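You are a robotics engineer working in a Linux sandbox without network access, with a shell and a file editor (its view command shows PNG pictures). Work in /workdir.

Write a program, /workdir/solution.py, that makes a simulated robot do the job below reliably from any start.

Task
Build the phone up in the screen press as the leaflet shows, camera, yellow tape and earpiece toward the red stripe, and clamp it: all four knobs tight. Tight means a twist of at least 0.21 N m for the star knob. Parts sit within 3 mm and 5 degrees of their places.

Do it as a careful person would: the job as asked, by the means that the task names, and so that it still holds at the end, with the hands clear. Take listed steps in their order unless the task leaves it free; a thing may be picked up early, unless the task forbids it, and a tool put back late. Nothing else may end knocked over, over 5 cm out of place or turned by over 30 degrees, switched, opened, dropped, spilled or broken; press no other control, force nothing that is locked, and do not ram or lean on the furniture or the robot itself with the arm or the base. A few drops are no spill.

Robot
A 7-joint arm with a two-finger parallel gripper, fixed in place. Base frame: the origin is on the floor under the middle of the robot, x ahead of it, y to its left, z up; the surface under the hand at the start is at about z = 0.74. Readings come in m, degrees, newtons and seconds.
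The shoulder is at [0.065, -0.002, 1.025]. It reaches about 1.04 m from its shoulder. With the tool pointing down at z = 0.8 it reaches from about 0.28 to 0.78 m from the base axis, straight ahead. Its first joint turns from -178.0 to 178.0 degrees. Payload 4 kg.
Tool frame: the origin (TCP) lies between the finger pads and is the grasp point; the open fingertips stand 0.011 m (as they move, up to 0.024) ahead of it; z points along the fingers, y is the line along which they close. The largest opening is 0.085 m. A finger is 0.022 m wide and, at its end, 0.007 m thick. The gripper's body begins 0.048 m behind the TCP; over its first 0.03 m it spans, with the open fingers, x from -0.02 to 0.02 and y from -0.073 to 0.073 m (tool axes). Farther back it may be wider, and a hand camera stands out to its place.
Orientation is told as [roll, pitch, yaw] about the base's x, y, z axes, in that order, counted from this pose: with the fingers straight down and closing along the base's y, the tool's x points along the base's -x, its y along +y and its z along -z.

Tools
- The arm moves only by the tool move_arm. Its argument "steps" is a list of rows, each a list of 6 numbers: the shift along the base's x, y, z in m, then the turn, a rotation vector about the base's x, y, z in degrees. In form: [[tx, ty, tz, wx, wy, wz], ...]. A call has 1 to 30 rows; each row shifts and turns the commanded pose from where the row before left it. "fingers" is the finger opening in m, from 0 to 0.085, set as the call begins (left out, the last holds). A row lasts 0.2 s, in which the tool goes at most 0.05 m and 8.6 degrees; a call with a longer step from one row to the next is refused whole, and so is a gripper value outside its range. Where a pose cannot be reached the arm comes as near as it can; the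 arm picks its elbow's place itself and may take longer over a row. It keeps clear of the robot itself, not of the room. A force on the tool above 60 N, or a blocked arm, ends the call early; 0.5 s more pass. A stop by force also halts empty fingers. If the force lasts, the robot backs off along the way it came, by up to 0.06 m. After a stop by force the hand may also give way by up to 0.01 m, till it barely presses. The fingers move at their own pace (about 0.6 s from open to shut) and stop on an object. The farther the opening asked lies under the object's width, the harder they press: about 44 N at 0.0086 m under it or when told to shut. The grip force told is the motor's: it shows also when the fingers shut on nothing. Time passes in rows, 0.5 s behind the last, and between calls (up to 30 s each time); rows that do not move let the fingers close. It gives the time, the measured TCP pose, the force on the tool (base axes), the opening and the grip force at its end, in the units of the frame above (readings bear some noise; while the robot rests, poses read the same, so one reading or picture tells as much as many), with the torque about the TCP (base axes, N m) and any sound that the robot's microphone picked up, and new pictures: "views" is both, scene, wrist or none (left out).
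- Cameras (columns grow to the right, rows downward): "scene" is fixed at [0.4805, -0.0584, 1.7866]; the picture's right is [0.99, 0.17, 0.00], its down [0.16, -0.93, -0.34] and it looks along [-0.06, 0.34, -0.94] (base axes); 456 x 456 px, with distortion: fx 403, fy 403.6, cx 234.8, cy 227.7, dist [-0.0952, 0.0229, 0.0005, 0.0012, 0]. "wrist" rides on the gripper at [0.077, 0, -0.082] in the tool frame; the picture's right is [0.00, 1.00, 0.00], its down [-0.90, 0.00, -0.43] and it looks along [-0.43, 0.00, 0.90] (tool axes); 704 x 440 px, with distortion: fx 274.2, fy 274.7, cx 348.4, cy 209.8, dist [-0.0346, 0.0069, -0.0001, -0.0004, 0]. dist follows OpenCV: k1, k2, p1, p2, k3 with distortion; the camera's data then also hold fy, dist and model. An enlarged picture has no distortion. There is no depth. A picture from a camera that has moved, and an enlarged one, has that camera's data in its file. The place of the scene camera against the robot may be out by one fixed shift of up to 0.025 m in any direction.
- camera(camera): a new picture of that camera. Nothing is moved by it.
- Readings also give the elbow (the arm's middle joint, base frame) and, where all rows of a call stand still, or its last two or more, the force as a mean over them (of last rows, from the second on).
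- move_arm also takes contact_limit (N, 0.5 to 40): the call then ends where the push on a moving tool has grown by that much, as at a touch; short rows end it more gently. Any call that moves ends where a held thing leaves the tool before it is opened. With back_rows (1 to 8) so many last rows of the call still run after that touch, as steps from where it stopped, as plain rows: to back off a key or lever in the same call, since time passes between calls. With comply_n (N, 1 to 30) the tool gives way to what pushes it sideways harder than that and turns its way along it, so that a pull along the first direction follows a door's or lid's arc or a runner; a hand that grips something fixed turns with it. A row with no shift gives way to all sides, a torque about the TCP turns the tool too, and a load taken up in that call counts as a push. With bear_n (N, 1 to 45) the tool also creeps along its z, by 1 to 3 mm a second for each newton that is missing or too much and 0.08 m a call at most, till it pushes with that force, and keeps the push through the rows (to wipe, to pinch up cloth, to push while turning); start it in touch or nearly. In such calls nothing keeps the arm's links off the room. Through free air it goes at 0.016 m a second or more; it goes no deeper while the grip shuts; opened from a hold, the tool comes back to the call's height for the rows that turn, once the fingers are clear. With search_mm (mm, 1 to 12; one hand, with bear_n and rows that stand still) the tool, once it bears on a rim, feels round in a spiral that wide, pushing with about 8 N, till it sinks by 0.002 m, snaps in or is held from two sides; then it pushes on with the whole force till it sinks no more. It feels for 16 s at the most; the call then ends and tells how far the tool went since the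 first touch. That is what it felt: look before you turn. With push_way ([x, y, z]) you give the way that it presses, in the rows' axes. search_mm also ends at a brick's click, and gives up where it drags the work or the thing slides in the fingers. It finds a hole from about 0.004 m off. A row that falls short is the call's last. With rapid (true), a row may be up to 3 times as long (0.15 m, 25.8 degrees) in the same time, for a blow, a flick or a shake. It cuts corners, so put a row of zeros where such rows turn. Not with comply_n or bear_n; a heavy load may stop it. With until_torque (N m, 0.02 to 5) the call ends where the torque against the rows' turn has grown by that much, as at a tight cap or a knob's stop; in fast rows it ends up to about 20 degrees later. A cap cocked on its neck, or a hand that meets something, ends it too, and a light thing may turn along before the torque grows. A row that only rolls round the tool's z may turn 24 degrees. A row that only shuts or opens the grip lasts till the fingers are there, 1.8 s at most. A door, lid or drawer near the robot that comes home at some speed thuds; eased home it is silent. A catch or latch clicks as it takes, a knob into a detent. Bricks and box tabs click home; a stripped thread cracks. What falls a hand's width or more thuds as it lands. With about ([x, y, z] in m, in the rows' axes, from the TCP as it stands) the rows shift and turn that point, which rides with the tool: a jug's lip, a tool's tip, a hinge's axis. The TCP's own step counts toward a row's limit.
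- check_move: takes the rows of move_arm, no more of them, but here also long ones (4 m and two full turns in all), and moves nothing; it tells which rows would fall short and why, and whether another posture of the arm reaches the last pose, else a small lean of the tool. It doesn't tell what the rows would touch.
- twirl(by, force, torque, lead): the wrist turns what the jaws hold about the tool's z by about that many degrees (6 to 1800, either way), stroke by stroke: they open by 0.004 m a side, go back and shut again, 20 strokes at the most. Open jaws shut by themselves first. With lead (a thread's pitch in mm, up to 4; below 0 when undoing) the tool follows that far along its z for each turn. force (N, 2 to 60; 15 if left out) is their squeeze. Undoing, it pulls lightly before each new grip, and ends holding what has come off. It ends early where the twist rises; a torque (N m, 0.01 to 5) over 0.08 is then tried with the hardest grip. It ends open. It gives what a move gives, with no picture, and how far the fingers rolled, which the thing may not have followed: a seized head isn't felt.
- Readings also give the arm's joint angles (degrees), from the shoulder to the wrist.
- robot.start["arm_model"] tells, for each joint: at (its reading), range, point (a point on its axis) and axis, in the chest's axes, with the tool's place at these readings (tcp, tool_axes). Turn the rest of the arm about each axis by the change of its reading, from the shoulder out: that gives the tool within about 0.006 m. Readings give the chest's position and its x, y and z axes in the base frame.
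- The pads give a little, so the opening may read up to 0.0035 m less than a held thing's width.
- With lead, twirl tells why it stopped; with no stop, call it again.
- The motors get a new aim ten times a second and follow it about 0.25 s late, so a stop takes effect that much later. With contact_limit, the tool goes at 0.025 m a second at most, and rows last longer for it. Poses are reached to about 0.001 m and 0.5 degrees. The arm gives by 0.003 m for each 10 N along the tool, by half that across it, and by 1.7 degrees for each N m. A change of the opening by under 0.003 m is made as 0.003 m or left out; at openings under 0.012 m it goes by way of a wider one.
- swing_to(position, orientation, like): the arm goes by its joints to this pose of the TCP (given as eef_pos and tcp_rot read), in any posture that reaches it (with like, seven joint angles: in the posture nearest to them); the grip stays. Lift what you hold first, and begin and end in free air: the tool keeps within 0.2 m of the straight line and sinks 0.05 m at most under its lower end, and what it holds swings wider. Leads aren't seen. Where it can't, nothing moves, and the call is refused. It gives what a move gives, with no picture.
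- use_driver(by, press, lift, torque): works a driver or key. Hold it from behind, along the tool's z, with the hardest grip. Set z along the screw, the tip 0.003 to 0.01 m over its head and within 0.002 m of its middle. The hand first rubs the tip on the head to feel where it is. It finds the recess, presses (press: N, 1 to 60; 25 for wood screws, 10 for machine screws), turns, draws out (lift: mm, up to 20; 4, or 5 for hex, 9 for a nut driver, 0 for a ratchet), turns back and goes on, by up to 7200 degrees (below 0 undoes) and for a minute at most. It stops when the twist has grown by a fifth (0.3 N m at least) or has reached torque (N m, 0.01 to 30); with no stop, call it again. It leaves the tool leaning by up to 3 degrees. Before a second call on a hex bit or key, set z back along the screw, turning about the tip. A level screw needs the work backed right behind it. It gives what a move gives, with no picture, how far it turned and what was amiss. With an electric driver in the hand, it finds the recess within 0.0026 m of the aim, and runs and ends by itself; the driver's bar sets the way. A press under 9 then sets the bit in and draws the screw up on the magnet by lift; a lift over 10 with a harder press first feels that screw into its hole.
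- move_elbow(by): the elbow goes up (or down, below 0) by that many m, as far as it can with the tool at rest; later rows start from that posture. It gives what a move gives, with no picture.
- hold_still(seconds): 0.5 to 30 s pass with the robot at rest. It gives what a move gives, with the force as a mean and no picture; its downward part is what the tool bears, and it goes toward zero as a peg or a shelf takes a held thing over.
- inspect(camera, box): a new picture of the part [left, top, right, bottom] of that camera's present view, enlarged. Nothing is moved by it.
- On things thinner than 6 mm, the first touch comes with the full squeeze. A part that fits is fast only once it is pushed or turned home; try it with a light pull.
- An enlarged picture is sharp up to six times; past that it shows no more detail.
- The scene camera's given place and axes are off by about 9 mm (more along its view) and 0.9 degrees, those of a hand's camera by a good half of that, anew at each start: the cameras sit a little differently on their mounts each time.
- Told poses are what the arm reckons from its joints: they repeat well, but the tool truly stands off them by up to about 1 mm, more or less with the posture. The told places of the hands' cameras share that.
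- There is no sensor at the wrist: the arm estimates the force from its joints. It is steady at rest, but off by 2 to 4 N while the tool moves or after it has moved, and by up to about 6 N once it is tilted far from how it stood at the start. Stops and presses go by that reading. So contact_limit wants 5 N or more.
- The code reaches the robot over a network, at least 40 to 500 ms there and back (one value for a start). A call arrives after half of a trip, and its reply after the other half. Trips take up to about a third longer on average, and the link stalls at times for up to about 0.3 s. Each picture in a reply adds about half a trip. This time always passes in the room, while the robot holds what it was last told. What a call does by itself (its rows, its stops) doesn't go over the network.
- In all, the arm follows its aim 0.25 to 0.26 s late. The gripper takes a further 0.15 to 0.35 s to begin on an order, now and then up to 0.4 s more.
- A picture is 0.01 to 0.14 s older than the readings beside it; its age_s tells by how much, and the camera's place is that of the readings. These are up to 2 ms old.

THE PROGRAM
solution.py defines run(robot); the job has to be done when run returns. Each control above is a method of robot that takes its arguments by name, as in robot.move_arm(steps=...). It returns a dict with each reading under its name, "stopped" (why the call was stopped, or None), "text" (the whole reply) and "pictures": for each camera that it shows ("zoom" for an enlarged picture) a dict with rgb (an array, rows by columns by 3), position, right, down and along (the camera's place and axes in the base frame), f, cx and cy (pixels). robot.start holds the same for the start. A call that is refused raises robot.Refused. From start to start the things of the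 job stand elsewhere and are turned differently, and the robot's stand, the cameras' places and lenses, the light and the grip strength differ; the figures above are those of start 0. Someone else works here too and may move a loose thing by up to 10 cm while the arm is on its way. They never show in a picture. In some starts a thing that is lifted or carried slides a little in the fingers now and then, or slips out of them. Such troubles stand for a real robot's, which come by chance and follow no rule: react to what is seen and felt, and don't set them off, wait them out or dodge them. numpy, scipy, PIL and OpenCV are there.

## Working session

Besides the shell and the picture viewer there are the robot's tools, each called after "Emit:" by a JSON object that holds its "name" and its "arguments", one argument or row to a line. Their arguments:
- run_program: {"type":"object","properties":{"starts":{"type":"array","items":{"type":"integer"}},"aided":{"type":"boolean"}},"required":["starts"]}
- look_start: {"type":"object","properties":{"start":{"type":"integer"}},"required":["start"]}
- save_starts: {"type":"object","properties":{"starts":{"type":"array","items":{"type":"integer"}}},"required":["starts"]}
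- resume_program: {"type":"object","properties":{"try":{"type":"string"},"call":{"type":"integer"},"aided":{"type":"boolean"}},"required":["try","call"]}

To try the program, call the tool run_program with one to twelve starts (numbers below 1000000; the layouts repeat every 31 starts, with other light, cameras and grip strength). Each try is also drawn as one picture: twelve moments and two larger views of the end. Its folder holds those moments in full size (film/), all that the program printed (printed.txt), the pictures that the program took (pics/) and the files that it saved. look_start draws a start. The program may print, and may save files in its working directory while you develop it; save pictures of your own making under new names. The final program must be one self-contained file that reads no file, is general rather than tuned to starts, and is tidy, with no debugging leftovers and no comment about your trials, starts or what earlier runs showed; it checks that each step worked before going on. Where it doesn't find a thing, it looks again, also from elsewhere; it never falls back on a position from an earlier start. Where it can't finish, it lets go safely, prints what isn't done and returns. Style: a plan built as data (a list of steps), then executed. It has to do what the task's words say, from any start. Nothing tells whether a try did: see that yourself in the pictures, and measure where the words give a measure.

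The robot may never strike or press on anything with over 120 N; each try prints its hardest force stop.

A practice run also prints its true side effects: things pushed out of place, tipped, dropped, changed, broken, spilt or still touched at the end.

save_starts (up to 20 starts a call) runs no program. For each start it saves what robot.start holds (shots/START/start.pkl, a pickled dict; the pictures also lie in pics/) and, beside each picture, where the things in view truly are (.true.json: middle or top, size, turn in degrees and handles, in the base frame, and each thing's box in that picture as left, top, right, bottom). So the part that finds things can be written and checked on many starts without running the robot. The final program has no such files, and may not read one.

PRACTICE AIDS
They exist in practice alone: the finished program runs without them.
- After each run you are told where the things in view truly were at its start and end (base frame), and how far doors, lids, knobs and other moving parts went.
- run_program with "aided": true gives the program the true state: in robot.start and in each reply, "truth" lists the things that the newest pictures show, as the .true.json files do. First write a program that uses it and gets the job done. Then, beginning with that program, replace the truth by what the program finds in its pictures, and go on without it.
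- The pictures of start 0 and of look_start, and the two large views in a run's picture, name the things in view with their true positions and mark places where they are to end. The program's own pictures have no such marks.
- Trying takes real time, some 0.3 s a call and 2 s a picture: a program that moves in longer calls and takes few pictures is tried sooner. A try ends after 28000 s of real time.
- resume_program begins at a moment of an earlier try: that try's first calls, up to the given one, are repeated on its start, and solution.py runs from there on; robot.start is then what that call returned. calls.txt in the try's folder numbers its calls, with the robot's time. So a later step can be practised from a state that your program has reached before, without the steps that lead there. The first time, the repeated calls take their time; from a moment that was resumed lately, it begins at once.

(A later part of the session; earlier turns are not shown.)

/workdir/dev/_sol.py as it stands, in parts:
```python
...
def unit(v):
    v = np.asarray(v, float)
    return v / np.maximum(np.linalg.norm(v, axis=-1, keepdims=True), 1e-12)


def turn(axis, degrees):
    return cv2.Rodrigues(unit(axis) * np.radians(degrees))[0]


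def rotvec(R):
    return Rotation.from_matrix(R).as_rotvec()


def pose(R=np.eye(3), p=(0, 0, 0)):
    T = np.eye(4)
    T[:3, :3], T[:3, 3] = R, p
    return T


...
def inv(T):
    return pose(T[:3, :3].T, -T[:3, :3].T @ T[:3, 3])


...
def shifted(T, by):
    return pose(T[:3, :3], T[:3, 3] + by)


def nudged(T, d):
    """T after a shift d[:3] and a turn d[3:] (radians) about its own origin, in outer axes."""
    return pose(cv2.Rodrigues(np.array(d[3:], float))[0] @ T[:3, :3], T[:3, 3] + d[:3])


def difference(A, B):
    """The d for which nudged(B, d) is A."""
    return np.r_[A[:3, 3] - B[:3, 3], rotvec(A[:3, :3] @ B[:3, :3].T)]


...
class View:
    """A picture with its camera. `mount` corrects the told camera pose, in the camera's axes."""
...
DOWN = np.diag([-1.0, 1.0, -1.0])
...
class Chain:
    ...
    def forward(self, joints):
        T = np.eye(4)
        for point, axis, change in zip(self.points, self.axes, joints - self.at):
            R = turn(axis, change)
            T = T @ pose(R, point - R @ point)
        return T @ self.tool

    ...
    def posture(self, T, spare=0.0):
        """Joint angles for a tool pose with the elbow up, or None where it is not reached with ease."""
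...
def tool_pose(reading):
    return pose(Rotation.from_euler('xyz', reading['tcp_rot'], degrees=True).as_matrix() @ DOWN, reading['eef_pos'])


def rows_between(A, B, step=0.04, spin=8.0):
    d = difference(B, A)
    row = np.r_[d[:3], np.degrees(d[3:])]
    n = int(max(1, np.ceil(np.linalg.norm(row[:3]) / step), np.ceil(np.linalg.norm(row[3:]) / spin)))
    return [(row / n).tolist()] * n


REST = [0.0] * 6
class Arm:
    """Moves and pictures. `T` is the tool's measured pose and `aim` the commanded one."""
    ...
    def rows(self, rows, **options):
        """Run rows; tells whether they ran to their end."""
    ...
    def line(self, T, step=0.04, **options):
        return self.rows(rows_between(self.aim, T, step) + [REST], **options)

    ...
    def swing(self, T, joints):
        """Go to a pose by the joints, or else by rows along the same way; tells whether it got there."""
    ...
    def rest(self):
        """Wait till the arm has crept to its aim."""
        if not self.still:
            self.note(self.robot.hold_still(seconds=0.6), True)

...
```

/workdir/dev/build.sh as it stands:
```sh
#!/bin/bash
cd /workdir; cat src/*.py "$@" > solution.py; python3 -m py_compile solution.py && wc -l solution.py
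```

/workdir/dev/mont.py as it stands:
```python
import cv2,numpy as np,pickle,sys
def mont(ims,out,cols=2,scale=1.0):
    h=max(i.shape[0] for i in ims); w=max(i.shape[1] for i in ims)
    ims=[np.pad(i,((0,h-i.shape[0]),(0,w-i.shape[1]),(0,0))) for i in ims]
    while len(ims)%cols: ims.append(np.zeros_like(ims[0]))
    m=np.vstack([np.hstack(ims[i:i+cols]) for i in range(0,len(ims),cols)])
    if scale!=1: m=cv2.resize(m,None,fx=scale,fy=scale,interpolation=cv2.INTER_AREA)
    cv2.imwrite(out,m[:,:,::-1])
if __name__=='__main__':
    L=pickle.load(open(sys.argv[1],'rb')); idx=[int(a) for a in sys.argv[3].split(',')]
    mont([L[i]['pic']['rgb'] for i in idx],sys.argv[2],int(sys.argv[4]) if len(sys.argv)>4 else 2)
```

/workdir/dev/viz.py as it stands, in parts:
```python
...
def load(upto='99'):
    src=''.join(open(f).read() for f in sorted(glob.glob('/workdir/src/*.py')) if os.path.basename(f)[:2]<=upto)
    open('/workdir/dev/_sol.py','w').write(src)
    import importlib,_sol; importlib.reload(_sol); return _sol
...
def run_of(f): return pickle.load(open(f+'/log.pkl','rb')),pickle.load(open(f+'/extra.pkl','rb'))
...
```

```bash
cd /workdir; for s in 2 0; do echo "=== $s"; grep -v '^$' runs/027_start$s/printed.txt | cut -c1-200 | tail -n 130; done
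```

```text
=== 2
 examine_small #196 p51 STOP True [547.1 264.6 757.2] yaw -15.3 tilt 0.0
 choose #196 p51 w21+12 0>0 seat
 regard #207 p53 0.63 [-0.24 -0.38 -0.01 -0.02  0.2   0.02] op 20.8
 pick #208 p53 True 0.63 op 20.8 grip 32
 regard #212 p54 0.57 [ 0.28  0.12  0.   -0.    0.01  0.02] op 20.8
 sight #213 p55 0.96 [0.05 0.01 0.22] [0. 0. 0.]
 regard #222 p56 0.63 [-0.04 -0.62  0.   -0.02  0.02  0.14] op 20.8
 sight #223 p57 0.95 [0.03 0.12 0.06] [ 0.  0. -0.]
 regard #232 p58 0.56 [ 0.08  0.01 -0.   -0.01  0.02  0.12] op 20.8
 sight #233 p59 0.96 [-0.    0.18  0.15] [ 0.  0. -0.]
 regard #242 p60 0.60 [-0.03 -0.   -0.   -0.01  0.02  0.07] op 20.8
 sight #243 p61 0.97 [-0.07  0.12  0.09] [ 0.  0. -0.]
 regard #252 p62 0.60 [ 0.05  0.02  0.   -0.01  0.01  0.05] op 20.8
 sight #253 p63 0.97 [-0.02  0.03  0.17] [ 0.  0. -0.]
 lower #257 p63 short 8.2 lag [-0.   -0.1   5.13] F [-2.1 -4.6 10.2]
 regard #259 p64 0.86 [-0.26  0.14  0.01  0.01 -0.14  0.11] op 20.8
 regard #262 p65 0.61 [ 0.95 -0.05  0.    0.   -0.01 -0.04] op 20.8
 sight #263 p66 0.97 [-0.11  0.16  0.2 ] [ 0.  0. -0.]
 regard #272 p67 0.62 [ 0.35  0.02  0.   -0.01  0.    0.02] op 20.8
 sight #273 p68 0.97 [0.06 0.09 0.09] [ 0.  0. -0.]
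 regard #282 p69 0.64 [-0.18  0.02 -0.   -0.01  0.03  0.06] op 20.8
 sight #283 p70 0.96 [-0.06 -0.07  0.05] [ 0.  0. -0.]
 regard #292 p71 0.71 [ 0.04  0.    0.   -0.01  0.03  0.02] op 20.8
 sight #293 p72 0.96 [-0.08  0.32  0.17] [ 0.  0. -0.]
 regard #302 p73 0.67 [-0.12  0.01  0.   -0.01  0.03 -0.  ] op 20.8
 sight #303 p74 0.95 [0.05 0.15 0.2 ] [ 0.  0. -0.]
 lower #306 p74 short 8.8 lag [0.2  1.54 3.47] F [-2.1 -1.9  6.9]
 regard #308 p75 0.71 [-0.19  0.02  0.    0.   -0.04  0.05] op 20.8
   #309 move_arm {'bear_n': 10, 'search_mm': 3} -> stopped in row 3: it sank and bears again, or is held from two sides; the commanded pose is now the measured one [400.1 402.  785.3] F [-0.4, 0.0, 1.
 let_go #309 [65.6 31.7  0.5] yaw 179.6 tilt 0.5 F [-0.4  0.   1.1]
 inspect #321 p78 True 0.92 off 1.1 [ 0.01 -0.18  1.  ] [-0.2  0.3  0.2]
 examine_small #328 p81 STOP True [489.5  19.6 749.1] yaw -60.1 tilt 0.0
 choose #328 p81 w21+12 0>0 seat
 regard #339 p83 0.96 [ 0.84 -0.16  0.02  0.   -0.22 -0.04] op 20.8
 pick #340 p83 True 0.96 op 20.8 grip 32
 regard #344 p84 0.61 [ 0.12  0.17  0.   -0.01 -0.03  0.04] op 20.8
 sight #345 p85 0.83 [-0.35  0.42  0.06] [ 0. -0. -0.]
 regard #354 p86 0.63 [-0.04 -0.1   0.01 -0.01 -0.12 -0.02] op 20.8
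 sight #355 p87 0.85 [-0.09  0.64 -0.02] [ 0. -0.  0.]
 regard #364 p88 0.73 [-0.1   0.    0.01 -0.   -0.14 -0.02] op 20.8
 sight #365 p89 0.87 [-0.15  0.56 -0.08] [-0. -0. -0.]
 regard #374 p90 0.54 [-0.01  0.01  0.01 -0.01 -0.09  0.01] op 20.8
 sight #375 p91 0.87 [-0.05  0.48 -0.12] [-0. -0. -0.]
 regard #384 p92 0.69 [-0.62 -0.04  0.01 -0.01 -0.11 -0.02] op 20.8
 sight #385 p93 0.89 [-0.04  0.54 -0.03] [ 0. -0.  0.]
 lower #388 p93 short 8.3 lag [-0.56  0.75  3.41] F [-1.1 -2.   6.4]
 regard #390 p94 0.75 [-0.33 -0.17  0.02 -0.01 -0.19 -0.04] op 20.8
 regard #393 p95 0.54 [ 0.24  0.07  0.01 -0.01 -0.04  0.02] op 20.8
 sight #394 p96 0.86 [-0.11  0.67 -0.01] [ 0. -0. -0.]
 regard #403 p97 0.54 [-0.07 -0.03  0.   -0.01 -0.04 -0.01] op 20.8
 sight #404 p98 0.88 [-0.01  0.65 -0.09] [-0. -0.  0.]
 regard #413 p99 0.57 [-0.    0.04  0.01 -0.   -0.06 -0.  ] op 20.8
 sight #414 p100 0.88 [-0.19  0.38 -0.03] [ 0. -0.  0.]
 regard #419 p101 0.54 [-0.15 -0.01  0.01 -0.01 -0.06 -0.01] op 20.8
 sight #420 p102 0.87 [-0.15  0.32 -0.04] [ 0. -0.  0.]
 regard #429 p103 0.63 [-0.04  0.03  0.01 -0.01 -0.08 -0.  ] op 20.8
 sight #430 p104 0.85 [-0.34  0.47 -0.14] [-0. -0.  0.]
 lower #436 p104 short 0.3 lag [-1.    0.6   3.17] F [-0.8 -1.   4.6]
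 regard #438 p105 0.69 [ 0.03 -0.02  0.02  0.   -0.17 -0.06] op 20.8
 let_go #438 [-66.2 -31.9   0.3] yaw 0.1 tilt 0.5 F [-0.9 -0.8  4.6]
 inspect #447 p107 True 0.92 off 1.0 [-0.58  0.27  0.19] [-0.9 -0.6  0.1]
== housing
 examine_flat #454 p110 HOUSING True [126.4 515.3 755.6] yaw -40.9 tilt 0.0 0.78
 choose #454 p110 w58+12 0>0 seat
 regard #465 p112 0.54 [-1.03 -0.41 -0.13 -0.18  0.35  0.27] op 58.0
 pick #466 p112 True 0.54 op 58.0 grip 39
 regard #469 p113 0.42 [ 0.   -0.   -0.04  0.    0.03 -0.01] op 58.0
 regard #472 p114 0.49 [ 0.02  0.17  0.05  0.09 -0.1  -0.03] op 58.0
 sight #473 p115 0.87 [ 0.24 -0.14  0.05] [-0.  -0.   0.1]
 regard #482 p116 0.40 [ 0.07 -0.05 -0.16  0.04  0.17  0.  ] op 58.0
 sight #483 p117 0.86 [ 0.08  0.26 -0.01] [-0.  -0.   0.1]
 regard #492 p118 0.45 [ 0.01  0.16  0.02 -0.09 -0.02 -0.11] op 58.0
 sight #493 p119 0.87 [0.26 0.14 0.02] [-0.  -0.   0.1]
 regard #498 p120 0.39 [ 0.12 -0.   -0.02  0.05 -0.05  0.02] op 58.0
 sight #499 p121 0.89 [0.11 0.14 0.12] [-0.  -0.   0.1]
 regard #508 p122 0.40 [ 0.62  0.07 -0.08 -0.24 -0.04 -0.04] op 58.0
 sight #509 p123 0.85 [ 0.11  0.06 -0.01] [-0.  -0.   0.1]
 lower #514 p123 short 0.6 lag [-1.   -0.15  0.56] F [ 0.2 -0.2  0.9]
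 regard #516 p124 0.46 [ 0.12  0.1  -0.15 -0.38 -0.07 -0.07] op 58.0
 let_go #516 [-0.8  0.8  5.3] yaw 0.2 tilt 0.8 F [ 0.1 -0.1  0.8]
 inspect #525 p126 True 0.80 off 1.0 [-0.78 -0.21  0.47] [-0.1 -0.1  0.1]
== logic board
 examine_flat #532 p129 BOARD True [ 35.3 634.3 755.6] yaw -41.0 tilt 0.0 0.84
 choose #532 p129 w37+12 0>0 seat
 regard #543 p131 0.72 [ 0.63  0.13 -0.93  0.32  0.25 -0.08] op 36.9
 pick #544 p131 True 0.72 op 36.9 grip 39
 regard #548 p132 0.54 [ 0.34  0.02 -0.27  0.25  0.51  0.07] op 36.9
 regard #551 p133 0.63 [-0.16 -0.13  0.48 -0.03 -0.72 -0.09] op 36.9
 sight #552 p134 0.91 [-1.19 -0.75 -0.04] [ 0. -0. -0.]
 regard #557 p135 0.63 [ 0.49  0.1  -0.67 -0.08  0.31  0.04] op 36.9
 sight #558 p136 0.86 [-1.01 -0.77 -0.02] [ 0. -0. -0.]
 regard #567 p137 0.68 [-0.08 -0.03  0.04  0.06 -0.49 -0.02] op 36.9
 sight #568 p138 0.92 [-1.26 -0.56 -0.04] [ 0. -0. -0.]
 regard #577 p139 0.68 [ 0.15  0.01 -0.11 -0.06  0.5   0.09] op 36.9
 sight #578 p140 0.80 [-1.06 -0.52  0.01] [ 0.  -0.  -0.1]
 regard #587 p141 0.72 [-0.23 -0.07  0.23 -0.06 -0.55 -0.17] op 36.9
 sight #588 p142 0.91 [-1.11 -0.46 -0.03] [ 0. -0. -0.]
 lower #588 p142 short -0.5 lag [-0.42 -0.39  0.14] F [-0.2  0.6  0.1]
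 regard #589 p143 0.65 [-0.18 -0.46 -0.04  0.02  0.04  0.  ] op 36.9
 let_go #589 [38.4 -0.7 16.2] yaw 0.2 tilt 0.4 F [-0.2  0.6  0.1]
 inspect #601 p146 True 0.88 off 2.4 [-1.17 -0.3   1.17] [-0.2 -1.1 -1.1]
== battery
 examine_flat #608 p149 BATTERY True [107.3 717.5 755.6] yaw -41.0 tilt 0.0 0.84
 choose #608 p149 w56+12 0>0 seat
 regard #619 p151 0.61 [ 0.   -0.45  0.02 -0.75  0.31  0.23] op 56.7
 pick #620 p151 True 0.61 op 56.7 grip 39
 regard #624 p152 0.51 [-0.04  0.02 -0.07 -0.04 -0.14 -0.01] op 56.7
 regard #627 p153 0.50 [-0.03  0.01 -0.23 -0.21 -0.74 -0.15] op 56.7
 sight #628 p154 0.84 [-0.67  0.18  0.01] [-0.  -0.   0.1]
 regard #637 p155 0.55 [ 0.15 -0.03  0.18  0.2   0.88  0.1 ] op 56.7
 sight #638 p156 0.82 [-0.78  0.08  0.01] [-0.  -0.   0.1]
 regard #647 p157 0.60 [ 0.07  0.01 -0.01  0.03 -0.01  0.  ] op 56.7
 sight #648 p158 0.80 [-0.66  0.24  0.06] [-0.  -0.   0.1]
 regard #657 p159 0.64 [-0.02  0.04 -0.   -0.    0.   -0.01] op 56.7
 sight #658 p160 0.78 [-0.8   0.43  0.05] [-0.  -0.   0.1]
 regard #667 p161 0.64 [-0.07  0.27 -0.01  0.01  0.   -0.01] op 56.7
 sight #668 p162 0.79 [-0.77  0.46  0.03] [-0.  -0.   0.1]
 lower #669 p162 short -0.8 lag [-0.03  0.93 -0.81] F [-0.8  0.1  0.9]
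 regard #671 p163 0.60 [-0.03  0.09 -0.03  0.04 -0.02 -0.02] op 56.7
 let_go #671 [-15.1   1.3  14. ] yaw 0.1 tilt 0.0 F [-0.8  0.   0.8]
 inspect #686 p167 False 0.58 off 3.4 [-0.27 -1.05  2.85] [ 0.1  0.7 -0.2]
battery: the part does not sit in its seat
 examine_flat #689 p168 BATTERY False [322.9 439.4 759.8] yaw -45.0 tilt 0.0 0.58
battery: the part is nowhere in sight
battery: the part is nowhere in sight
battery: the part is nowhere in sight
battery: the part is nowhere in sight
battery: the part is nowhere in sight
TROUBLE the part is nowhere in sight
t 1749.1 real 746.9116153717041 cpu 109.629504544
=== 0
 inspect #325 p77 True 0.65 off 0.7 [ 0.   -0.5   0.28] [0.2 0.3 0.2]
 examine_small #332 p80 STOP True [728.8 -20.3 749.9] yaw 81.9 tilt 0.0
 choose #332 p80 w21+12 0>0 seat
 regard #343 p82 0.61 [0.29 1.13 0.01 0.01 0.11 0.04] op 21.2
 pick #344 p82 True 0.61 op 21.2 grip 35
 regard #348 p83 0.59 [ 0.13  0.02  0.    0.   -0.01 -0.  ] op 21.2
 sight #349 p84 0.98 [-0.   -0.02 -0.07] [0. 0. 0.]
 regard #358 p85 0.64 [ 0.05  0.03  0.02  0.01  0.23 -0.04] op 20.9
 sight #359 p86 0.93 [-0.12 -0.1  -0.04] [0. 0. 0.]
 regard #368 p87 0.58 [-0.01  0.04  0.02  0.    0.22 -0.02] op 20.9
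 sight #369 p88 0.96 [ 0.18  0.17 -0.04] [0. 0. 0.]
 regard #378 p89 0.63 [-0.03 -0.02  0.01  0.01  0.11 -0.02] op 20.9
 sight #379 p90 0.99 [-0.05 -0.01 -0.07] [0. 0. 0.]
 lower #382 p90 short 8.9 lag [-0.1 -0.3  3.6] F [-1.2 -1.1  7.3]
 regard #384 p91 0.50 [ 0.03  0.1   0.   -0.    0.    0.03] op 20.9
 regard #387 p92 0.60 [-0.12 -0.02 -0.01 -0.   -0.15  0.03] op 20.9
 sight #388 p93 1.00 [ 0.01  0.24 -0.05] [0. 0. 0.]
 regard #397 p94 0.61 [-0.01  0.    0.01  0.    0.11  0.01] op 20.9
 sight #398 p95 1.00 [0.04 0.15 0.02] [-0.  0.  0.]
 regard #407 p96 0.62 [ 0.02 -0.07  0.    0.    0.05  0.01] op 20.9
 sight #408 p97 0.92 [-0.02  0.07 -0.11] [0.  0.  0.1]
 regard #417 p98 0.61 [0.01 0.05 0.   0.   0.04 0.02] op 20.9
 sight #418 p99 0.99 [ 0.03 -0.06 -0.1 ] [0. 0. 0.]
 regard #423 p100 0.63 [-0.01  0.06  0.01  0.01  0.05 -0.02] op 20.9
 sight #424 p101 0.97 [ 0.03 -0.06 -0.11] [0.  0.  0.1]
 lower #430 p101 short 0.8 lag [ 0.75 -0.68  3.13] F [-1.3 -0.7  4.6]
 regard #432 p102 0.51 [ 0.02 -0.03  0.   -0.    0.02  0.01] op 20.9
 let_go #432 [ 65.5 -32.6   0.9] yaw 90.2 tilt 0.2 F [-1.2 -0.7  4.6]
 inspect #447 p106 False 0.46 off 4.1 [ 0.59 -1.3   2.95] [ 2.6 -0.5  0.2]
corner stops: the part does not sit in its seat
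 examine_small #456 p109 STOP True [497.3 290.6 771.9] yaw 134.5 tilt 180.0
 choose #456 p109 w21+12 45>39 down [665.2  79.2 765.6] yaw -135.8 tilt 97.1
 regard #469 p111 0.41 [ 1.63  0.33  1.31 -0.01  1.17  0.02] op 20.9
 pick #470 p111 True 0.41 op 20.9 grip 35
 regard #474 p112 0.60 [-0.75 -0.04 -0.47 -0.01  0.21  0.1 ] op 20.9
 let_go #476 [334.7 -61.3   7.5] yaw -91.0 tilt 97.0 F [ 1.7 -0.2  1.4]
 examine_small #493 p117 STOP True [662.5  88.9 763.7] yaw -173.7 tilt 88.4
 choose #493 p117 w21+12 18>21 down [656.2  74.9 759.8] yaw 9.2 tilt 48.6
 regard #504 p119 0.54 [ 0.06  0.18 -0.02 -0.    0.29  0.02] op 21.2
 pick #505 p119 True 0.54 op 20.9 grip 36
 regard #508 p120 0.58 [ 0.03 -0.05 -0.01  0.    0.14 -0.  ] op 20.9
 let_go #510 [331.  -70.8   2.4] yaw 54.3 tilt 48.4 F [1.1 0.5 3. ]
 examine_small #520 p123 STOP True [656.4  68.1 757.2] yaw 8.8 tilt 35.4
 choose #520 p123 w21+12 30>5 seat
 regard #531 p125 0.64 [ 0.23  0.89  0.01  0.02 -0.1   0.02] op 21.2
 pick #532 p125 True 0.64 op 21.2 grip 35
 regard #536 p126 0.69 [ 0.16 -0.04  0.01  0.01 -0.08  0.  ] op 21.2
 sight #537 p127 0.96 [ 0.59  0.   -0.  ] [ 0.  0. -0.]
 regard #546 p128 0.65 [-0.35 -0.05 -0.    0.01  0.02 -0.01] op 21.2
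 sight #547 p129 0.95 [ 0.69 -0.24  0.09] [-0.  0. -0.]
 regard #556 p130 0.75 [-0.42 -0.25  0.01  0.01 -0.13 -0.04] op 21.2
 sight #557 p131 0.96 [ 0.7  -0.18  0.08] [-0.  0. -0.]
 regard #566 p132 0.69 [-0.06  0.    0.01  0.01 -0.12 -0.04] op 21.2
 sight #567 p133 0.93 [ 0.76 -0.4   0.06] [-0.  0. -0.]
 regard #576 p134 0.75 [-0.05 -0.04  0.01  0.01 -0.14 -0.03] op 21.2
 sight #577 p135 0.93 [ 0.64 -0.02  0.03] [-0.  0. -0.]
 lower #581 p135 short 7.3 lag [0.2  0.1  4.27] F [0.  0.1 7.9]
 regard #583 p136 0.68 [-0.1  -0.03  0.01  0.01 -0.07 -0.03] op 21.2
 regard #586 p137 0.74 [ 0.1   0.02  0.01  0.   -0.1  -0.01] op 21.2
 sight #587 p138 0.98 [ 0.7  -0.17  0.  ] [-0.  0. -0.]
 regard #596 p139 0.71 [-0.18 -0.03  0.01  0.   -0.09 -0.04] op 21.2
 sight #597 p140 0.95 [ 0.73 -0.08  0.02] [ 0.  0. -0.]
 lower #604 p140 short -1.4 lag [ 0.4  -0.1   1.64] F [ 0.4 -0.1  3.8]
 regard #606 p141 0.53 [-0.01 -0.17 -0.01  0.    0.07  0.02] op 21.2
 let_go #606 [ 67.2 -31.5  -1.3] yaw 90.0 tilt 0.3 F [ 0.5 -0.1  3.8]
 inspect #615 p143 True 0.62 off 2.2 [0.52 0.25 1.52] [ 1.3  0.4 -1.9]
== housing
 examine_flat #622 p146 HOUSING True [224.2 451.7 756.4] yaw -53.2 tilt 0.0 0.94
 choose #622 p146 w58+12 0>0 seat
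 regard #633 p148 0.37 [-1.64  0.29 -0.55 -0.02  0.18 -0.07] op 58.0
 pick #634 p148 True 0.37 op 58.0 grip 44
 regard #637 p149 0.42 [ 0.08 -0.01 -0.11 -0.18  0.03  0.  ] op 58.0
 regard #640 p150 0.48 [-0.   -0.01 -0.01  0.18  0.01  0.04] op 58.0
 sight #641 p151 0.97 [-0.2  -0.04  0.03] [ 0. -0. -0.]
 regard #650 p152 0.47 [ 0.02  0.02 -0.02 -0.01  0.05 -0.  ] op 58.0
 sight #651 p153 0.96 [-0.19 -0.4   0.  ] [ 0. -0. -0.]
 regard #660 p154 0.40 [-0.   -0.01  0.01  0.   -0.    0.02] op 58.0
 sight #661 p155 0.97 [-0.23  0.   -0.09] [ 0. -0. -0.]
 regard #670 p156 0.46 [ 0.08 -0.02  0.01  0.   -0.01  0.02] op 58.0
 sight #671 p157 0.95 [-0.14 -0.26  0.09] [ 0. -0. -0.]
 regard #680 p158 0.47 [0.11 0.13 0.03 0.01 0.04 0.02] op 58.0
 sight #681 p159 0.97 [-0.17 -0.18  0.01] [ 0. -0. -0.]
 lower #686 p159 short 0.3 lag [ 0.06 -0.15  0.25] F [-0.8  0.   1.4]
 regard #688 p160 0.38 [ 0.66 -0.02 -0.02 -0.12 -0.09  0.  ] op 58.0
 let_go #688 [ 1.2 -0.4  5.2] yaw -0.2 tilt 0.0 F [-0.8  0.   1.3]
 inspect #697 p162 True 0.90 off 1.2 [ 0.83 -0.47  0.45] [-0.2 -0.2  0.1]
== logic board
 examine_flat #704 p165 BOARD True [159.6 586.8 756.4] yaw -53.1 tilt 0.0 0.81
 choose #704 p165 w37+12 0>0 seat
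 regard #715 p167 0.76 [ 0.73  0.76 -1.45 -0.04  0.55  0.72] op 36.7
 pick #716 p167 True 0.76 op 36.7 grip 43
 regard #720 p168 0.79 [ 0.29  0.06  2.34 -0.04 -0.5  -0.34] op 36.7
 regard #723 p169 0.79 [-0.17 -0.11  0.17  0.14 -0.13 -0.26] op 36.7
 sight #724 p170 0.92 [ 0.9  -0.12  0.08] [-0.   0.   0.1]
 regard #727 p171 0.70 [ 0.52  0.12 -0.58  0.12  0.3   0.1 ] op 36.7
 sight #728 p172 0.91 [ 0.6  -0.32  0.07] [-0.   0.   0.1]
 regard #737 p173 0.74 [-0.07  0.05  0.08 -0.05 -0.   -0.  ] op 36.7
 sight #738 p174 0.92 [ 0.73 -0.26  0.07] [-0.  0.  0.]
 regard #747 p175 0.75 [ 0.16  0.03 -0.14 -0.37  0.35  0.07] op 36.7
 sight #748 p176 0.90 [ 0.73 -0.54  0.08] [0.  0.  0.1]
 regard #757 p177 0.72 [-0.21  0.05  0.13 -0.01 -0.42 -0.14] op 36.7
 sight #758 p178 0.91 [ 0.63 -0.45  0.06] [-0.   0.   0.1]
 lower #758 p178 short -0.2 lag [0.35 0.11 0.21] F [-0.2  0.5  0.3]
 regard #759 p179 0.72 [-0.5   0.07  0.02  0.17  0.12 -0.01] op 36.7
 let_go #759 [40.6 -1.7 14. ] yaw 0.3 tilt 0.7 F [-0.2  0.5  0.3]
 inspect #774 p183 False 0.78 off 7.2 [ 0.69 -2.2   3.56] [-6.7 -1.  -0.4]
logic board: the part does not sit in its seat
 examine_flat #787 p188 BOARD False [636.4 379.8 756.4] yaw 125.0 tilt 0.0 0.02
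 examine_flat #821 p200 BOARD False [887.2 105.3 756.4] yaw -154.5 tilt 0.0 0.02
 examine_flat #858 p213 BOARD False [897.9 103.3 756.4] yaw 16.5 tilt 0.0 0.02
 examine_flat #895 p226 BOARD False [886.9 104.9 756.4] yaw -154.5 tilt 0.0 0.01
logic board: the part is nowhere in sight
 examine_flat #932 p239 BOARD False [889.  100.1 756.4] yaw -163.5 tilt 0.0 0.02
 examine_flat #969 p252 BOARD False [888.3 100.4 756.4] yaw -163.5 tilt 0.0 0.01
 examine_flat #1006 p265 BOARD False [886.9 104.9 756.4] yaw -154.5 tilt 0.0 0.01
logic board: the part is nowhere in sight
 examine_flat #1043 p278 BOARD False [895.6 109.4 756.4] yaw 15.5 tilt 0.0 0.02
 examine_flat #1080 p291 BOARD False [897.9 103.3 756.4] yaw 16.5 tilt 0.0 0.02
 examine_flat #1117 p304 BOARD False [837.6 257.5 756.4] yaw 5.5 tilt 0.0 0.02
logic board: the part is nowhere in sight
 examine_flat #1151 p316 BOARD False [895.3 108.2 756.4] yaw 25.5 tilt 0.0 0.02
 examine_flat #1188 p329 BOARD False [897.9 103.3 756.4] yaw 16.5 tilt 0.0 0.02
 examine_flat #1225 p342 BOARD False [836.1 257.5 756.4] yaw 5.5 tilt 0.0 0.02
logic board: the part is nowhere in sight
 examine_flat #1259 p354 BOARD False [895.6 108.  756.4] yaw 25.5 tilt 0.0 0.03
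 examine_flat #1296 p367 BOARD False [897.9 103.3 756.4] yaw 16.5 tilt 0.0 0.02
 examine_flat #1333 p380 BOARD False [836.1 259.5 756.4] yaw 5.5 tilt 0.0 0.02
logic board: the part is nowhere in sight
TROUBLE the part is nowhere in sight
t 2229.8 real 947.5636537075043 cpu 184.463309522
```

```bash
cd /workdir; cat > dev/b1.py <<'EOF'
import sys; sys.path.insert(0,'dev')
from viz import *
S=load('89'); np.set_printoptions(suppress=True,precision=2,linewidth=170)
from scipy.optimize import least_squares
for r in sys.argv[1:]:
    L,E=run_of(r); R={c:o for c,n,k,o in E['reads']}
    pairs=[]
    for l in L:
        o=R.get(l['call']); c=l['call']
        while 'eef_pos' not in R[c]: c-=1
        v=S.View(dict(l['pic'],rgb=np.zeros((4,4,3)))); pairs.append((S.tool_pose(R[c]),v.told,c==l['call']))
    print(r,len(pairs),np.mean([p[2] for p in pairs]))
    cam=S.inv(pairs[0][0])@pairs[0][1]
    ncal=max(k for k,l in enumerate(L) if l['tag']=='calibrate')+1
    for some in (pairs[:ncal],pairs):
        def err(d): return np.r_[np.concatenate([S.difference(S.nudged(T,d[:6])@S.nudged(cam,d[6:]),t)*[1,1,1,.1,.1,.1] for T,t,_ in some])/0.15e-3,d[:3]/1e-3,d[3:6]/np.radians(.15)]
        d=least_squares(err,np.zeros(12),x_scale=1e-3).x; C=S.nudged(cam,d[6:]); e=err(d)[:-6].reshape(-1,6)*0.15
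        print(len(some),'bias',d[:3]*1e3,np.degrees(d[3:6]),'cam',C[:3,3]*1e3,np.degrees(S.rotvec(C[:3,:3])),'res',e.std(0))
EOF
python3 dev/b1.py runs/027_start{0,1,2,4}; python3 - <<'EOF'
import pickle
E=pickle.load(open('/workdir/runs/027_start2/extra.pkl','rb'))
for c,n,k,o in E['reads'][554:570]: print(c,n,{a:(b if a!='steps' else len(b)) for a,b in k.items()},o.get('t'),o.get('eef_pos'),o.get('tcp_rot'),o.get('wrist_force'))
print(E['reads'][556][3].keys()); print(E['reads'][557][3]['text'])
EOF
```

```text
runs/027_start0 381 0.0
14 bias [ 0.45 -0.62  0.67] [-0.02 -0.05  0.  ] cam [ 76.87  -0.09 -81.36] [-20.   -19.99  88.4 ] res [0.11 0.2  0.18 0.05 0.05 0.05]
381 bias [ 0.38 -0.74  0.7 ] [-0.   -0.04 -0.01] cam [ 76.9   -0.02 -81.36] [-19.99 -19.99  88.39] res [0.16 0.16 0.16 0.05 0.05 0.05]
runs/027_start1 276 0.0
14 bias [-0.37  0.36  0.25] [-0.03  0.   -0.06] cam [ 76.91  -0.16 -81.7 ] [-20.   -19.97  88.35] res [0.15 0.2  0.13 0.04 0.06 0.05]
276 bias [-0.4   0.39  0.41] [-0.02 -0.03  0.02] cam [ 76.92   0.02 -81.56] [-19.99 -19.99  88.42] res [0.15 0.15 0.17 0.06 0.05 0.05]
runs/027_start2 280 0.0
14 bias [-0.46  0.54  1.13] [-0.02 -0.08  0.04] cam [ 76.88   0.06 -80.92] [-19.98 -20.01  88.46] res [0.12 0.16 0.15 0.06 0.06 0.05]
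280 bias [-0.41  0.56  0.68] [-0.01 -0.08  0.03] cam [ 76.88   0.05 -81.36] [-19.98 -20.    88.46] res [0.16 0.17 0.18 0.05 0.06 0.05]
runs/027_start4 131 0.0
14 bias [0.12 0.81 0.62] [ 0.   -0.04  0.05] cam [ 76.8    0.09 -81.43] [-19.98 -20.    88.46] res [0.17 0.17 0.12 0.03 0.06 0.04]
131 bias [0.1  0.82 0.65] [ 0.01 -0.04 -0.  ] cam [ 76.91   0.01 -81.42] [-19.98 -19.99  88.4 ] res [0.13 0.15 0.16 0.05 0.05 0.05]
555 move_arm {'steps': 4} 938.1 [0.3578, 0.4019, 0.7895] [0.6, -0.1, -135.0] [-1.7, -0.1, -0.2]
556 hold_still {'seconds': 0.6} 939.6 [0.3579, 0.4021, 0.7897] [0.6, 0.0, -135.0] [-1.7, -0.2, -0.2]
557 inspect {'camera': 'wrist', 'box': [217, 193, 446, 336]} None None None None
558 inspect {'camera': 'wrist', 'box': [98, 153, 398, 341]} None None None None
559 move_arm {'steps': 4} 942.6 [0.3578, 0.4011, 0.7898] [0.4, -0.5, -135.0] [-1.0, -1.4, 0.8]
560 hold_still {'seconds': 0.6} 944.0 [0.3576, 0.4012, 0.7897] [0.4, -0.5, -135.0] [-1.3, -1.3, 0.9]
561 move_arm {'steps': 4} 945.7 [0.3576, 0.4018, 0.7889] [0.7, -0.1, -135.0] [-0.6, -0.9, 1.1]
562 hold_still {'seconds': 0.6} 947.1 [0.3576, 0.402, 0.7891] [0.7, 0.0, -135.0] [-0.8, -0.9, 1.1]
563 move_arm {'steps': 4} 948.8 [0.357, 0.4015, 0.7897] [0.5, -0.5, -135.0] [-0.7, 0.1, 1.2]
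564 hold_still {'seconds': 0.6} 950.2 [0.357, 0.4015, 0.7898] [0.5, -0.5, -135.0] [-0.7, -0.1, 1.3]
565 move_arm {'steps': 4} 951.9 [0.3579, 0.4021, 0.7892] [0.3, -0.4, -135.4] [-1.1, 0.2, -0.3]
566 hold_still {'seconds': 0.6} 953.3 [0.3579, 0.402, 0.7893] [0.3, -0.4, -135.4] [-1.4, 0.2, -0.4]
567 inspect {'camera': 'wrist', 'box': [217, 193, 446, 337]} None None None None
568 inspect {'camera': 'wrist', 'box': [98, 153, 398, 341]} None None None None
569 move_arm {'steps': 4} 956.3 [0.3572, 0.4013, 0.7896] [0.5, 0.0, -135.0] [-1.8, 0.8, 1.0]
570 hold_still {'seconds': 0.6} 957.8 [0.3572, 0.4015, 0.7897] [0.5, 0.0, -135.0] [-1.9, 0.7, 0.8]
dict_keys(['stopped', 'text', '3.04 times; it has an f, cx and cy of its own'])
2.29 times; it has an f, cx and cy of its own
```

```bash
cd /workdir; cat > dev/t8.py <<'EOF'
def run(robot):
    arm=Arm(robot); rng=np.random.default_rng(1)
    for p,yaw in (((0.36,0.40,0.92),-135),((0.55,0.1,0.92),-30),((0.45,0.25,0.92),40)):
        T0=pose(turn(Z,yaw)@DOWN,p); q=arm.chain.posture(T0)
        if q is None: print('no',p); continue
        arm.swing(T0,q); print('POSE',p,yaw,q)
        side=unit(np.cross(Z,T0[:3,3]-arm.chain.shoulder))
        def err(T):
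            arm.rest(); d=difference(arm.T,T); return np.r_[d[:3]*1e3,np.degrees(d[3:])]
        def via(aim,away): arm.rows(rows_between(arm.aim,away)+[REST]+rows_between(away,aim)+[REST])
        def jaway(aim,dq):
            q=arm.joints; return nudged(aim,difference(arm.chain.forward(q+dq),arm.chain.forward(q)))
        for name in ('plain','joint','direct'):
            print(name)
            for trial in range(3):
                T=nudged(T0,np.r_[rng.normal(0,4e-3,3),rng.normal(0,0.02,3)]); arm.line(shifted(T,0.02*unit(rng.normal(size=3)))); aim=T; out=[]
                for k in range(4):
                    if name=='plain': via(aim,nudged(aim,np.r_[3e-3*(side+Z),-T[:3,2]*np.radians(1.2)]))
                    elif name=='joint': via(aim,jaway(aim,np.array([.4,-.4,0,-.4,.8,.8,1.2])))
                    else: arm.line(aim)
                    e=err(T); out.append(e)
                    aim=nudged(aim,-np.r_[e[:3]*1e-3,0,0,np.radians(e[5])]*(0.8 if name!='direct' else 1))
                print('  '+' | '.join('%5.2f %5.2f %5.2f  %4.1f %4.1f %4.1f'%tuple(e) for e in out))
    print('\n'*3000)
EOF
dev/build.sh dev/t8.py
```

```text
2031 solution.py
```

Emit:
{"name": "run_program", "arguments": {
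  "starts": [2]
}}

```text
start 2: the program ran to its end; ended at 254 s after 164 calls; force stops 0; side effects: none; picture: runs/028_start2/film.png
truly, at the start (base frame, m): gold phone housing middle [0.126, 0.516, 0.76], turned -41.0 degrees; blue logic board middle [0.035, 0.635, 0.758], turned -41.0 degrees; flat phone battery middle [0.107, 0.718, 0.758], turned -41.0 degrees; new phone screen middle [0.185, 0.584, 0.758], turned -41.0 degrees; orange pressure pad middle [0.244, 0.652, 0.76], turned -41.0 degrees; blue corner stop middle [0.511, 0.185, 0.759], turned -137.0 degrees; blue corner stop middle [0.554, 0.268, 0.759], turned 165.0 degrees; blue corner stop middle [0.61, 0.015, 0.751], turned 121.0 degrees; blue corner stop middle [0.497, 0.018, 0.751], turned 120.0 degrees; clamp bar middle [0.482, 0.331, 0.761], turned -45.0 degrees; clamp bar middle [0.522, 0.291, 0.761], turned -45.0 degrees; yellow spacer middle [0.333, 0.282, 0.745], turned -69.0 degrees; yellow spacer middle [0.71, 0.291, 0.745], turned -123.0 degrees; yellow spacer middle [0.734, 0.101, 0.745], turned 125.0 degrees; yellow spacer middle [0.603, 0.215, 0.753], turned -135.0 degrees; star knob middle [0.192, 0.357, 0.75], turned -93.0 degrees
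truly, at the end (base frame, m): gold phone housing middle [0.126, 0.516, 0.76], turned -41.0 degrees; blue logic board middle [0.035, 0.635, 0.758], turned -41.0 degrees; flat phone battery middle [0.107, 0.718, 0.758], turned -41.0 degrees; new phone screen middle [0.185, 0.584, 0.758], turned -41.0 degrees; orange pressure pad middle [0.244, 0.652, 0.76], turned -41.0 degrees; blue corner stop middle [0.511, 0.185, 0.759], turned -137.0 degrees; blue corner stop middle [0.554, 0.268, 0.759], turned 165.0 degrees; blue corner stop middle [0.61, 0.015, 0.751], turned 121.0 degrees; blue corner stop middle [0.497, 0.018, 0.751], turned 120.0 degrees; clamp bar middle [0.522, 0.291, 0.761], turned -45.0 degrees; yellow spacer middle [0.333, 0.282, 0.745], turned -69.0 degrees; yellow spacer middle [0.71, 0.291, 0.745], turned -123.0 degrees; yellow spacer middle [0.734, 0.101, 0.745], turned 125.0 degrees; yellow spacer middle [0.603, 0.215, 0.753], turned -135.0 degrees; star knob middle [0.192, 0.357, 0.75], turned -93.0 degrees; star knob middle [0.557, -0.011, 0.75], turned -77.0 degrees
```

```bash
cd /workdir; grep -v '^$' runs/028_start2/printed.txt
```

```text
POSE (0.36, 0.4, 0.92) -135 [53.11488417 32.21135656  0.         86.5203666  -0.         61.26827684
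 -8.11488417]
plain
  -0.08  0.51  0.08  -0.2 -0.1  0.2 |  0.12 -0.09  0.08  -0.2 -0.1 -0.2 |  0.12 -0.19 -0.32   0.2  0.1  0.1 |  0.12  0.21 -0.02   0.2  0.1  0.1
  -0.28  0.09  0.11   0.1 -0.0  0.2 |  0.62 -0.31  0.41   0.1 -0.1 -0.2 | -0.08  0.09 -0.19   0.1 -0.1  0.2 | -0.28 -0.41 -0.29   0.2 -0.2  0.3
   0.43  0.13 -0.13   0.1 -0.1  0.0 | -0.17 -0.47  0.27   0.1 -0.1  0.0 | -0.37  0.23 -0.03   0.0 -0.2  0.0 |  0.03  0.23 -0.03   0.0 -0.2  0.1
joint
   0.69 -0.25  0.03  -0.2  0.1  0.0 | -0.31  0.25  0.03  -0.2  0.1  0.1 | -0.01 -0.35  0.03  -0.2 -0.0 -0.2 | -0.11  0.35  0.03   0.2  0.1  0.1
   0.36 -0.11 -0.17  -0.1  0.2  0.1 |  0.26 -0.51  0.63   0.1 -0.2  0.1 | -0.04  0.39 -0.47  -0.1 -0.0 -0.0 | -0.14 -0.01 -0.17   0.2  0.1 -0.0
   0.72 -0.34  0.33   0.2  0.1 -0.1 | -0.08  0.06  0.03  -0.1 -0.0  0.3 | -0.38 -0.44 -0.37  -0.1 -0.0 -0.1 |  0.42 -0.04  0.73  -0.2  0.0 -0.3
direct
   0.18 -0.61 -0.06   0.0 -0.1 -0.1 | -0.12  0.59 -0.06   0.0 -0.1 -0.1 |  0.38 -0.61 -0.06   0.0 -0.1 -0.1 |  0.08  0.39 -0.26   0.0 -0.1 -0.1
   0.13 -0.10  0.17   0.0 -0.2 -0.0 |  0.13 -0.10  0.17   0.0 -0.2 -0.0 |  0.13 -0.10  0.17   0.0 -0.2 -0.0 |  0.13 -0.10  0.17   0.0 -0.2 -0.0
  -0.16 -0.41  0.09   0.0  0.2 -0.2 |  0.24 -0.11  0.29   0.0  0.2  0.3 |  0.14 -0.11  0.29   0.0  0.2 -0.2 |  0.24 -0.11 -0.71   0.0  0.2 -0.2
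POSE (0.55, 0.1, 0.92) -30 [ 11.52245324  32.23417792   0.          86.47897286  -0.
  61.28684922 138.47754676]
plain
  -0.17 -0.08  0.08  -0.2 -0.1  0.0 | -0.27  0.22 -0.22  -0.2 -0.1  0.1 |  0.33  0.22  0.18  -0.2  0.0  0.1 |  0.13  0.12 -0.12  -0.2  0.0 -0.1
  -0.20  0.67  0.08  -0.1 -0.0  0.2 | -0.30  0.07 -0.12  -0.1 -0.0  0.1 |  0.20 -0.13 -0.32  -0.1 -0.0 -0.1 |  0.10  0.07  0.08  -0.1 -0.0 -0.0
  -0.33  0.61  0.05  -0.2 -0.2  0.1 |  0.37  0.11  0.15   0.3 -0.1  0.1 | -0.33  0.51  0.25   0.3 -0.1  0.1 |  0.17 -0.79 -0.35   0.2 -0.0 -0.2
joint
  -0.11  0.85 -0.35  -0.2 -0.0  0.2 | -0.51  0.15  0.55  -0.2  0.1 -0.2 |  0.39  0.15 -0.15  -0.2  0.1  0.0 | -0.01 -0.15 -0.25  -0.2 -0.0  0.2
   0.12  0.44 -0.36  -0.0 -0.0 -0.1 | -0.28  0.34  0.24  -0.1 -0.1  0.0 | -0.28  0.44  0.74  -0.1 -0.2 -0.1 |  0.42  0.24 -0.36  -0.1 -0.2  0.0
  -0.40  1.24 -0.24   0.1  0.1  0.3 |  0.00  0.14 -0.14  -0.1  0.1 -0.4 |  0.10 -0.06  0.36  -0.0 -0.1  0.3 |  0.10 -0.06 -0.34   0.1 -0.1 -0.2
direct
  -0.62  0.88  0.00  -0.2 -0.1  0.2 | -0.02 -0.22  0.00  -0.2 -0.1  0.2 |  0.88 -0.12  0.00   0.2  0.1 -0.3 | -0.52  0.68 -0.10   0.2  0.1  0.2
  -0.45  0.78 -0.59   0.0 -0.0 -0.2 |  0.05 -0.32  0.41   0.0 -0.0  0.3 |  0.05 -0.32  0.41   0.0 -0.0 -0.2 | -0.35  0.78 -0.79   0.0 -0.0 -0.2
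  -0.60  0.86  0.19   0.0 -0.1 -0.2 | -0.10  0.16  0.39   0.0 -0.1 -0.2 | -0.30  0.16 -0.71   0.0 -0.1  0.3 |  0.60 -0.44 -0.11   0.0 -0.1 -0.2
no (0.45, 0.25, 0.92)
```

```bash
cd /workdir; cat > dev/t8.py <<'EOF'
def run(robot):
    arm=Arm(robot); rng=np.random.default_rng(1)
    for p,yaw in (((0.36,0.40,0.92),-135),):
        T0=pose(turn(Z,yaw)@DOWN,p); q=arm.chain.posture(T0)
        arm.swing(T0,q); print('POSE',p,yaw,q)
        for axis,step in ((0,.15e-3),(1,.15e-3),(2,.15e-3),(5,np.radians(.08)),(3,np.radians(.08))):
            print('axis',axis)
            for k in list(range(14))+list(range(14,-1,-2)):
                d=np.zeros(6); d[axis]=k*step
                arm.rows(rows_between(arm.aim,nudged(T0,d))+[REST]*3); e=difference(arm.T,T0)
                print('%5.2f -> %5.2f %5.2f %5.2f  %4.1f %4.1f %4.1f'%(d[axis]*(1e3 if axis<3 else 57.3),*e[:3]*1e3,*np.degrees(e[3:])),arm.joints)
    print('\n'*3000)
EOF
dev/build.sh dev/t8.py
```

```text
2019 solution.py
```

Emit:
{"name": "run_program", "arguments": {
  "starts": [2]
}}

```text
start 2: the program ran to its end; ended at 190 s after 111 calls; force stops 0; side effects: none; picture: runs/029_start2/film.png
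truly, at the start (base frame, m): gold phone housing middle [0.126, 0.516, 0.76], turned -41.0 degrees; blue logic board middle [0.035, 0.635, 0.758], turned -41.0 degrees; flat phone battery middle [0.107, 0.718, 0.758], turned -41.0 degrees; new phone screen middle [0.185, 0.584, 0.758], turned -41.0 degrees; orange pressure pad middle [0.244, 0.652, 0.76], turned -41.0 degrees; blue corner stop middle [0.511, 0.185, 0.759], turned -137.0 degrees; blue corner stop middle [0.554, 0.268, 0.759], turned 165.0 degrees; blue corner stop middle [0.61, 0.015, 0.751], turned 121.0 degrees; blue corner stop middle [0.497, 0.018, 0.751], turned 120.0 degrees; clamp bar middle [0.482, 0.331, 0.761], turned -45.0 degrees; clamp bar middle [0.522, 0.291, 0.761], turned -45.0 degrees; yellow spacer middle [0.333, 0.282, 0.745], turned -69.0 degrees; yellow spacer middle [0.71, 0.291, 0.745], turned -123.0 degrees; yellow spacer middle [0.734, 0.101, 0.745], turned 125.0 degrees; yellow spacer middle [0.603, 0.215, 0.753], turned -135.0 degrees; star knob middle [0.192, 0.357, 0.75], turned -93.0 degrees
truly, at the end (base frame, m): gold phone housing middle [0.126, 0.516, 0.76], turned -41.0 degrees; blue logic board middle [0.035, 0.635, 0.758], turned -41.0 degrees; flat phone battery middle [0.107, 0.718, 0.758], turned -41.0 degrees; new phone screen middle [0.185, 0.584, 0.758], turned -41.0 degrees; orange pressure pad middle [0.244, 0.652, 0.76], turned -41.0 degrees; blue corner stop middle [0.511, 0.185, 0.759], turned -137.0 degrees; blue corner stop middle [0.554, 0.268, 0.759], turned 165.0 degrees; blue corner stop middle [0.61, 0.015, 0.751], turned 121.0 degrees; blue corner stop middle [0.497, 0.018, 0.751], turned 120.0 degrees; clamp bar middle [0.482, 0.331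, 0.761], turned -45.0 degrees; clamp bar middle [0.522, 0.291, 0.761], turned -45.0 degrees; yellow spacer middle [0.333, 0.282, 0.745], turned -69.0 degrees; yellow spacer middle [0.71, 0.291, 0.745], turned -123.0 degrees; yellow spacer middle [0.734, 0.101, 0.745], turned 125.0 degrees; yellow spacer middle [0.603, 0.215, 0.753], turned -135.0 degrees; star knob middle [0.192, 0.357, 0.75], turned -93.0 degrees
```

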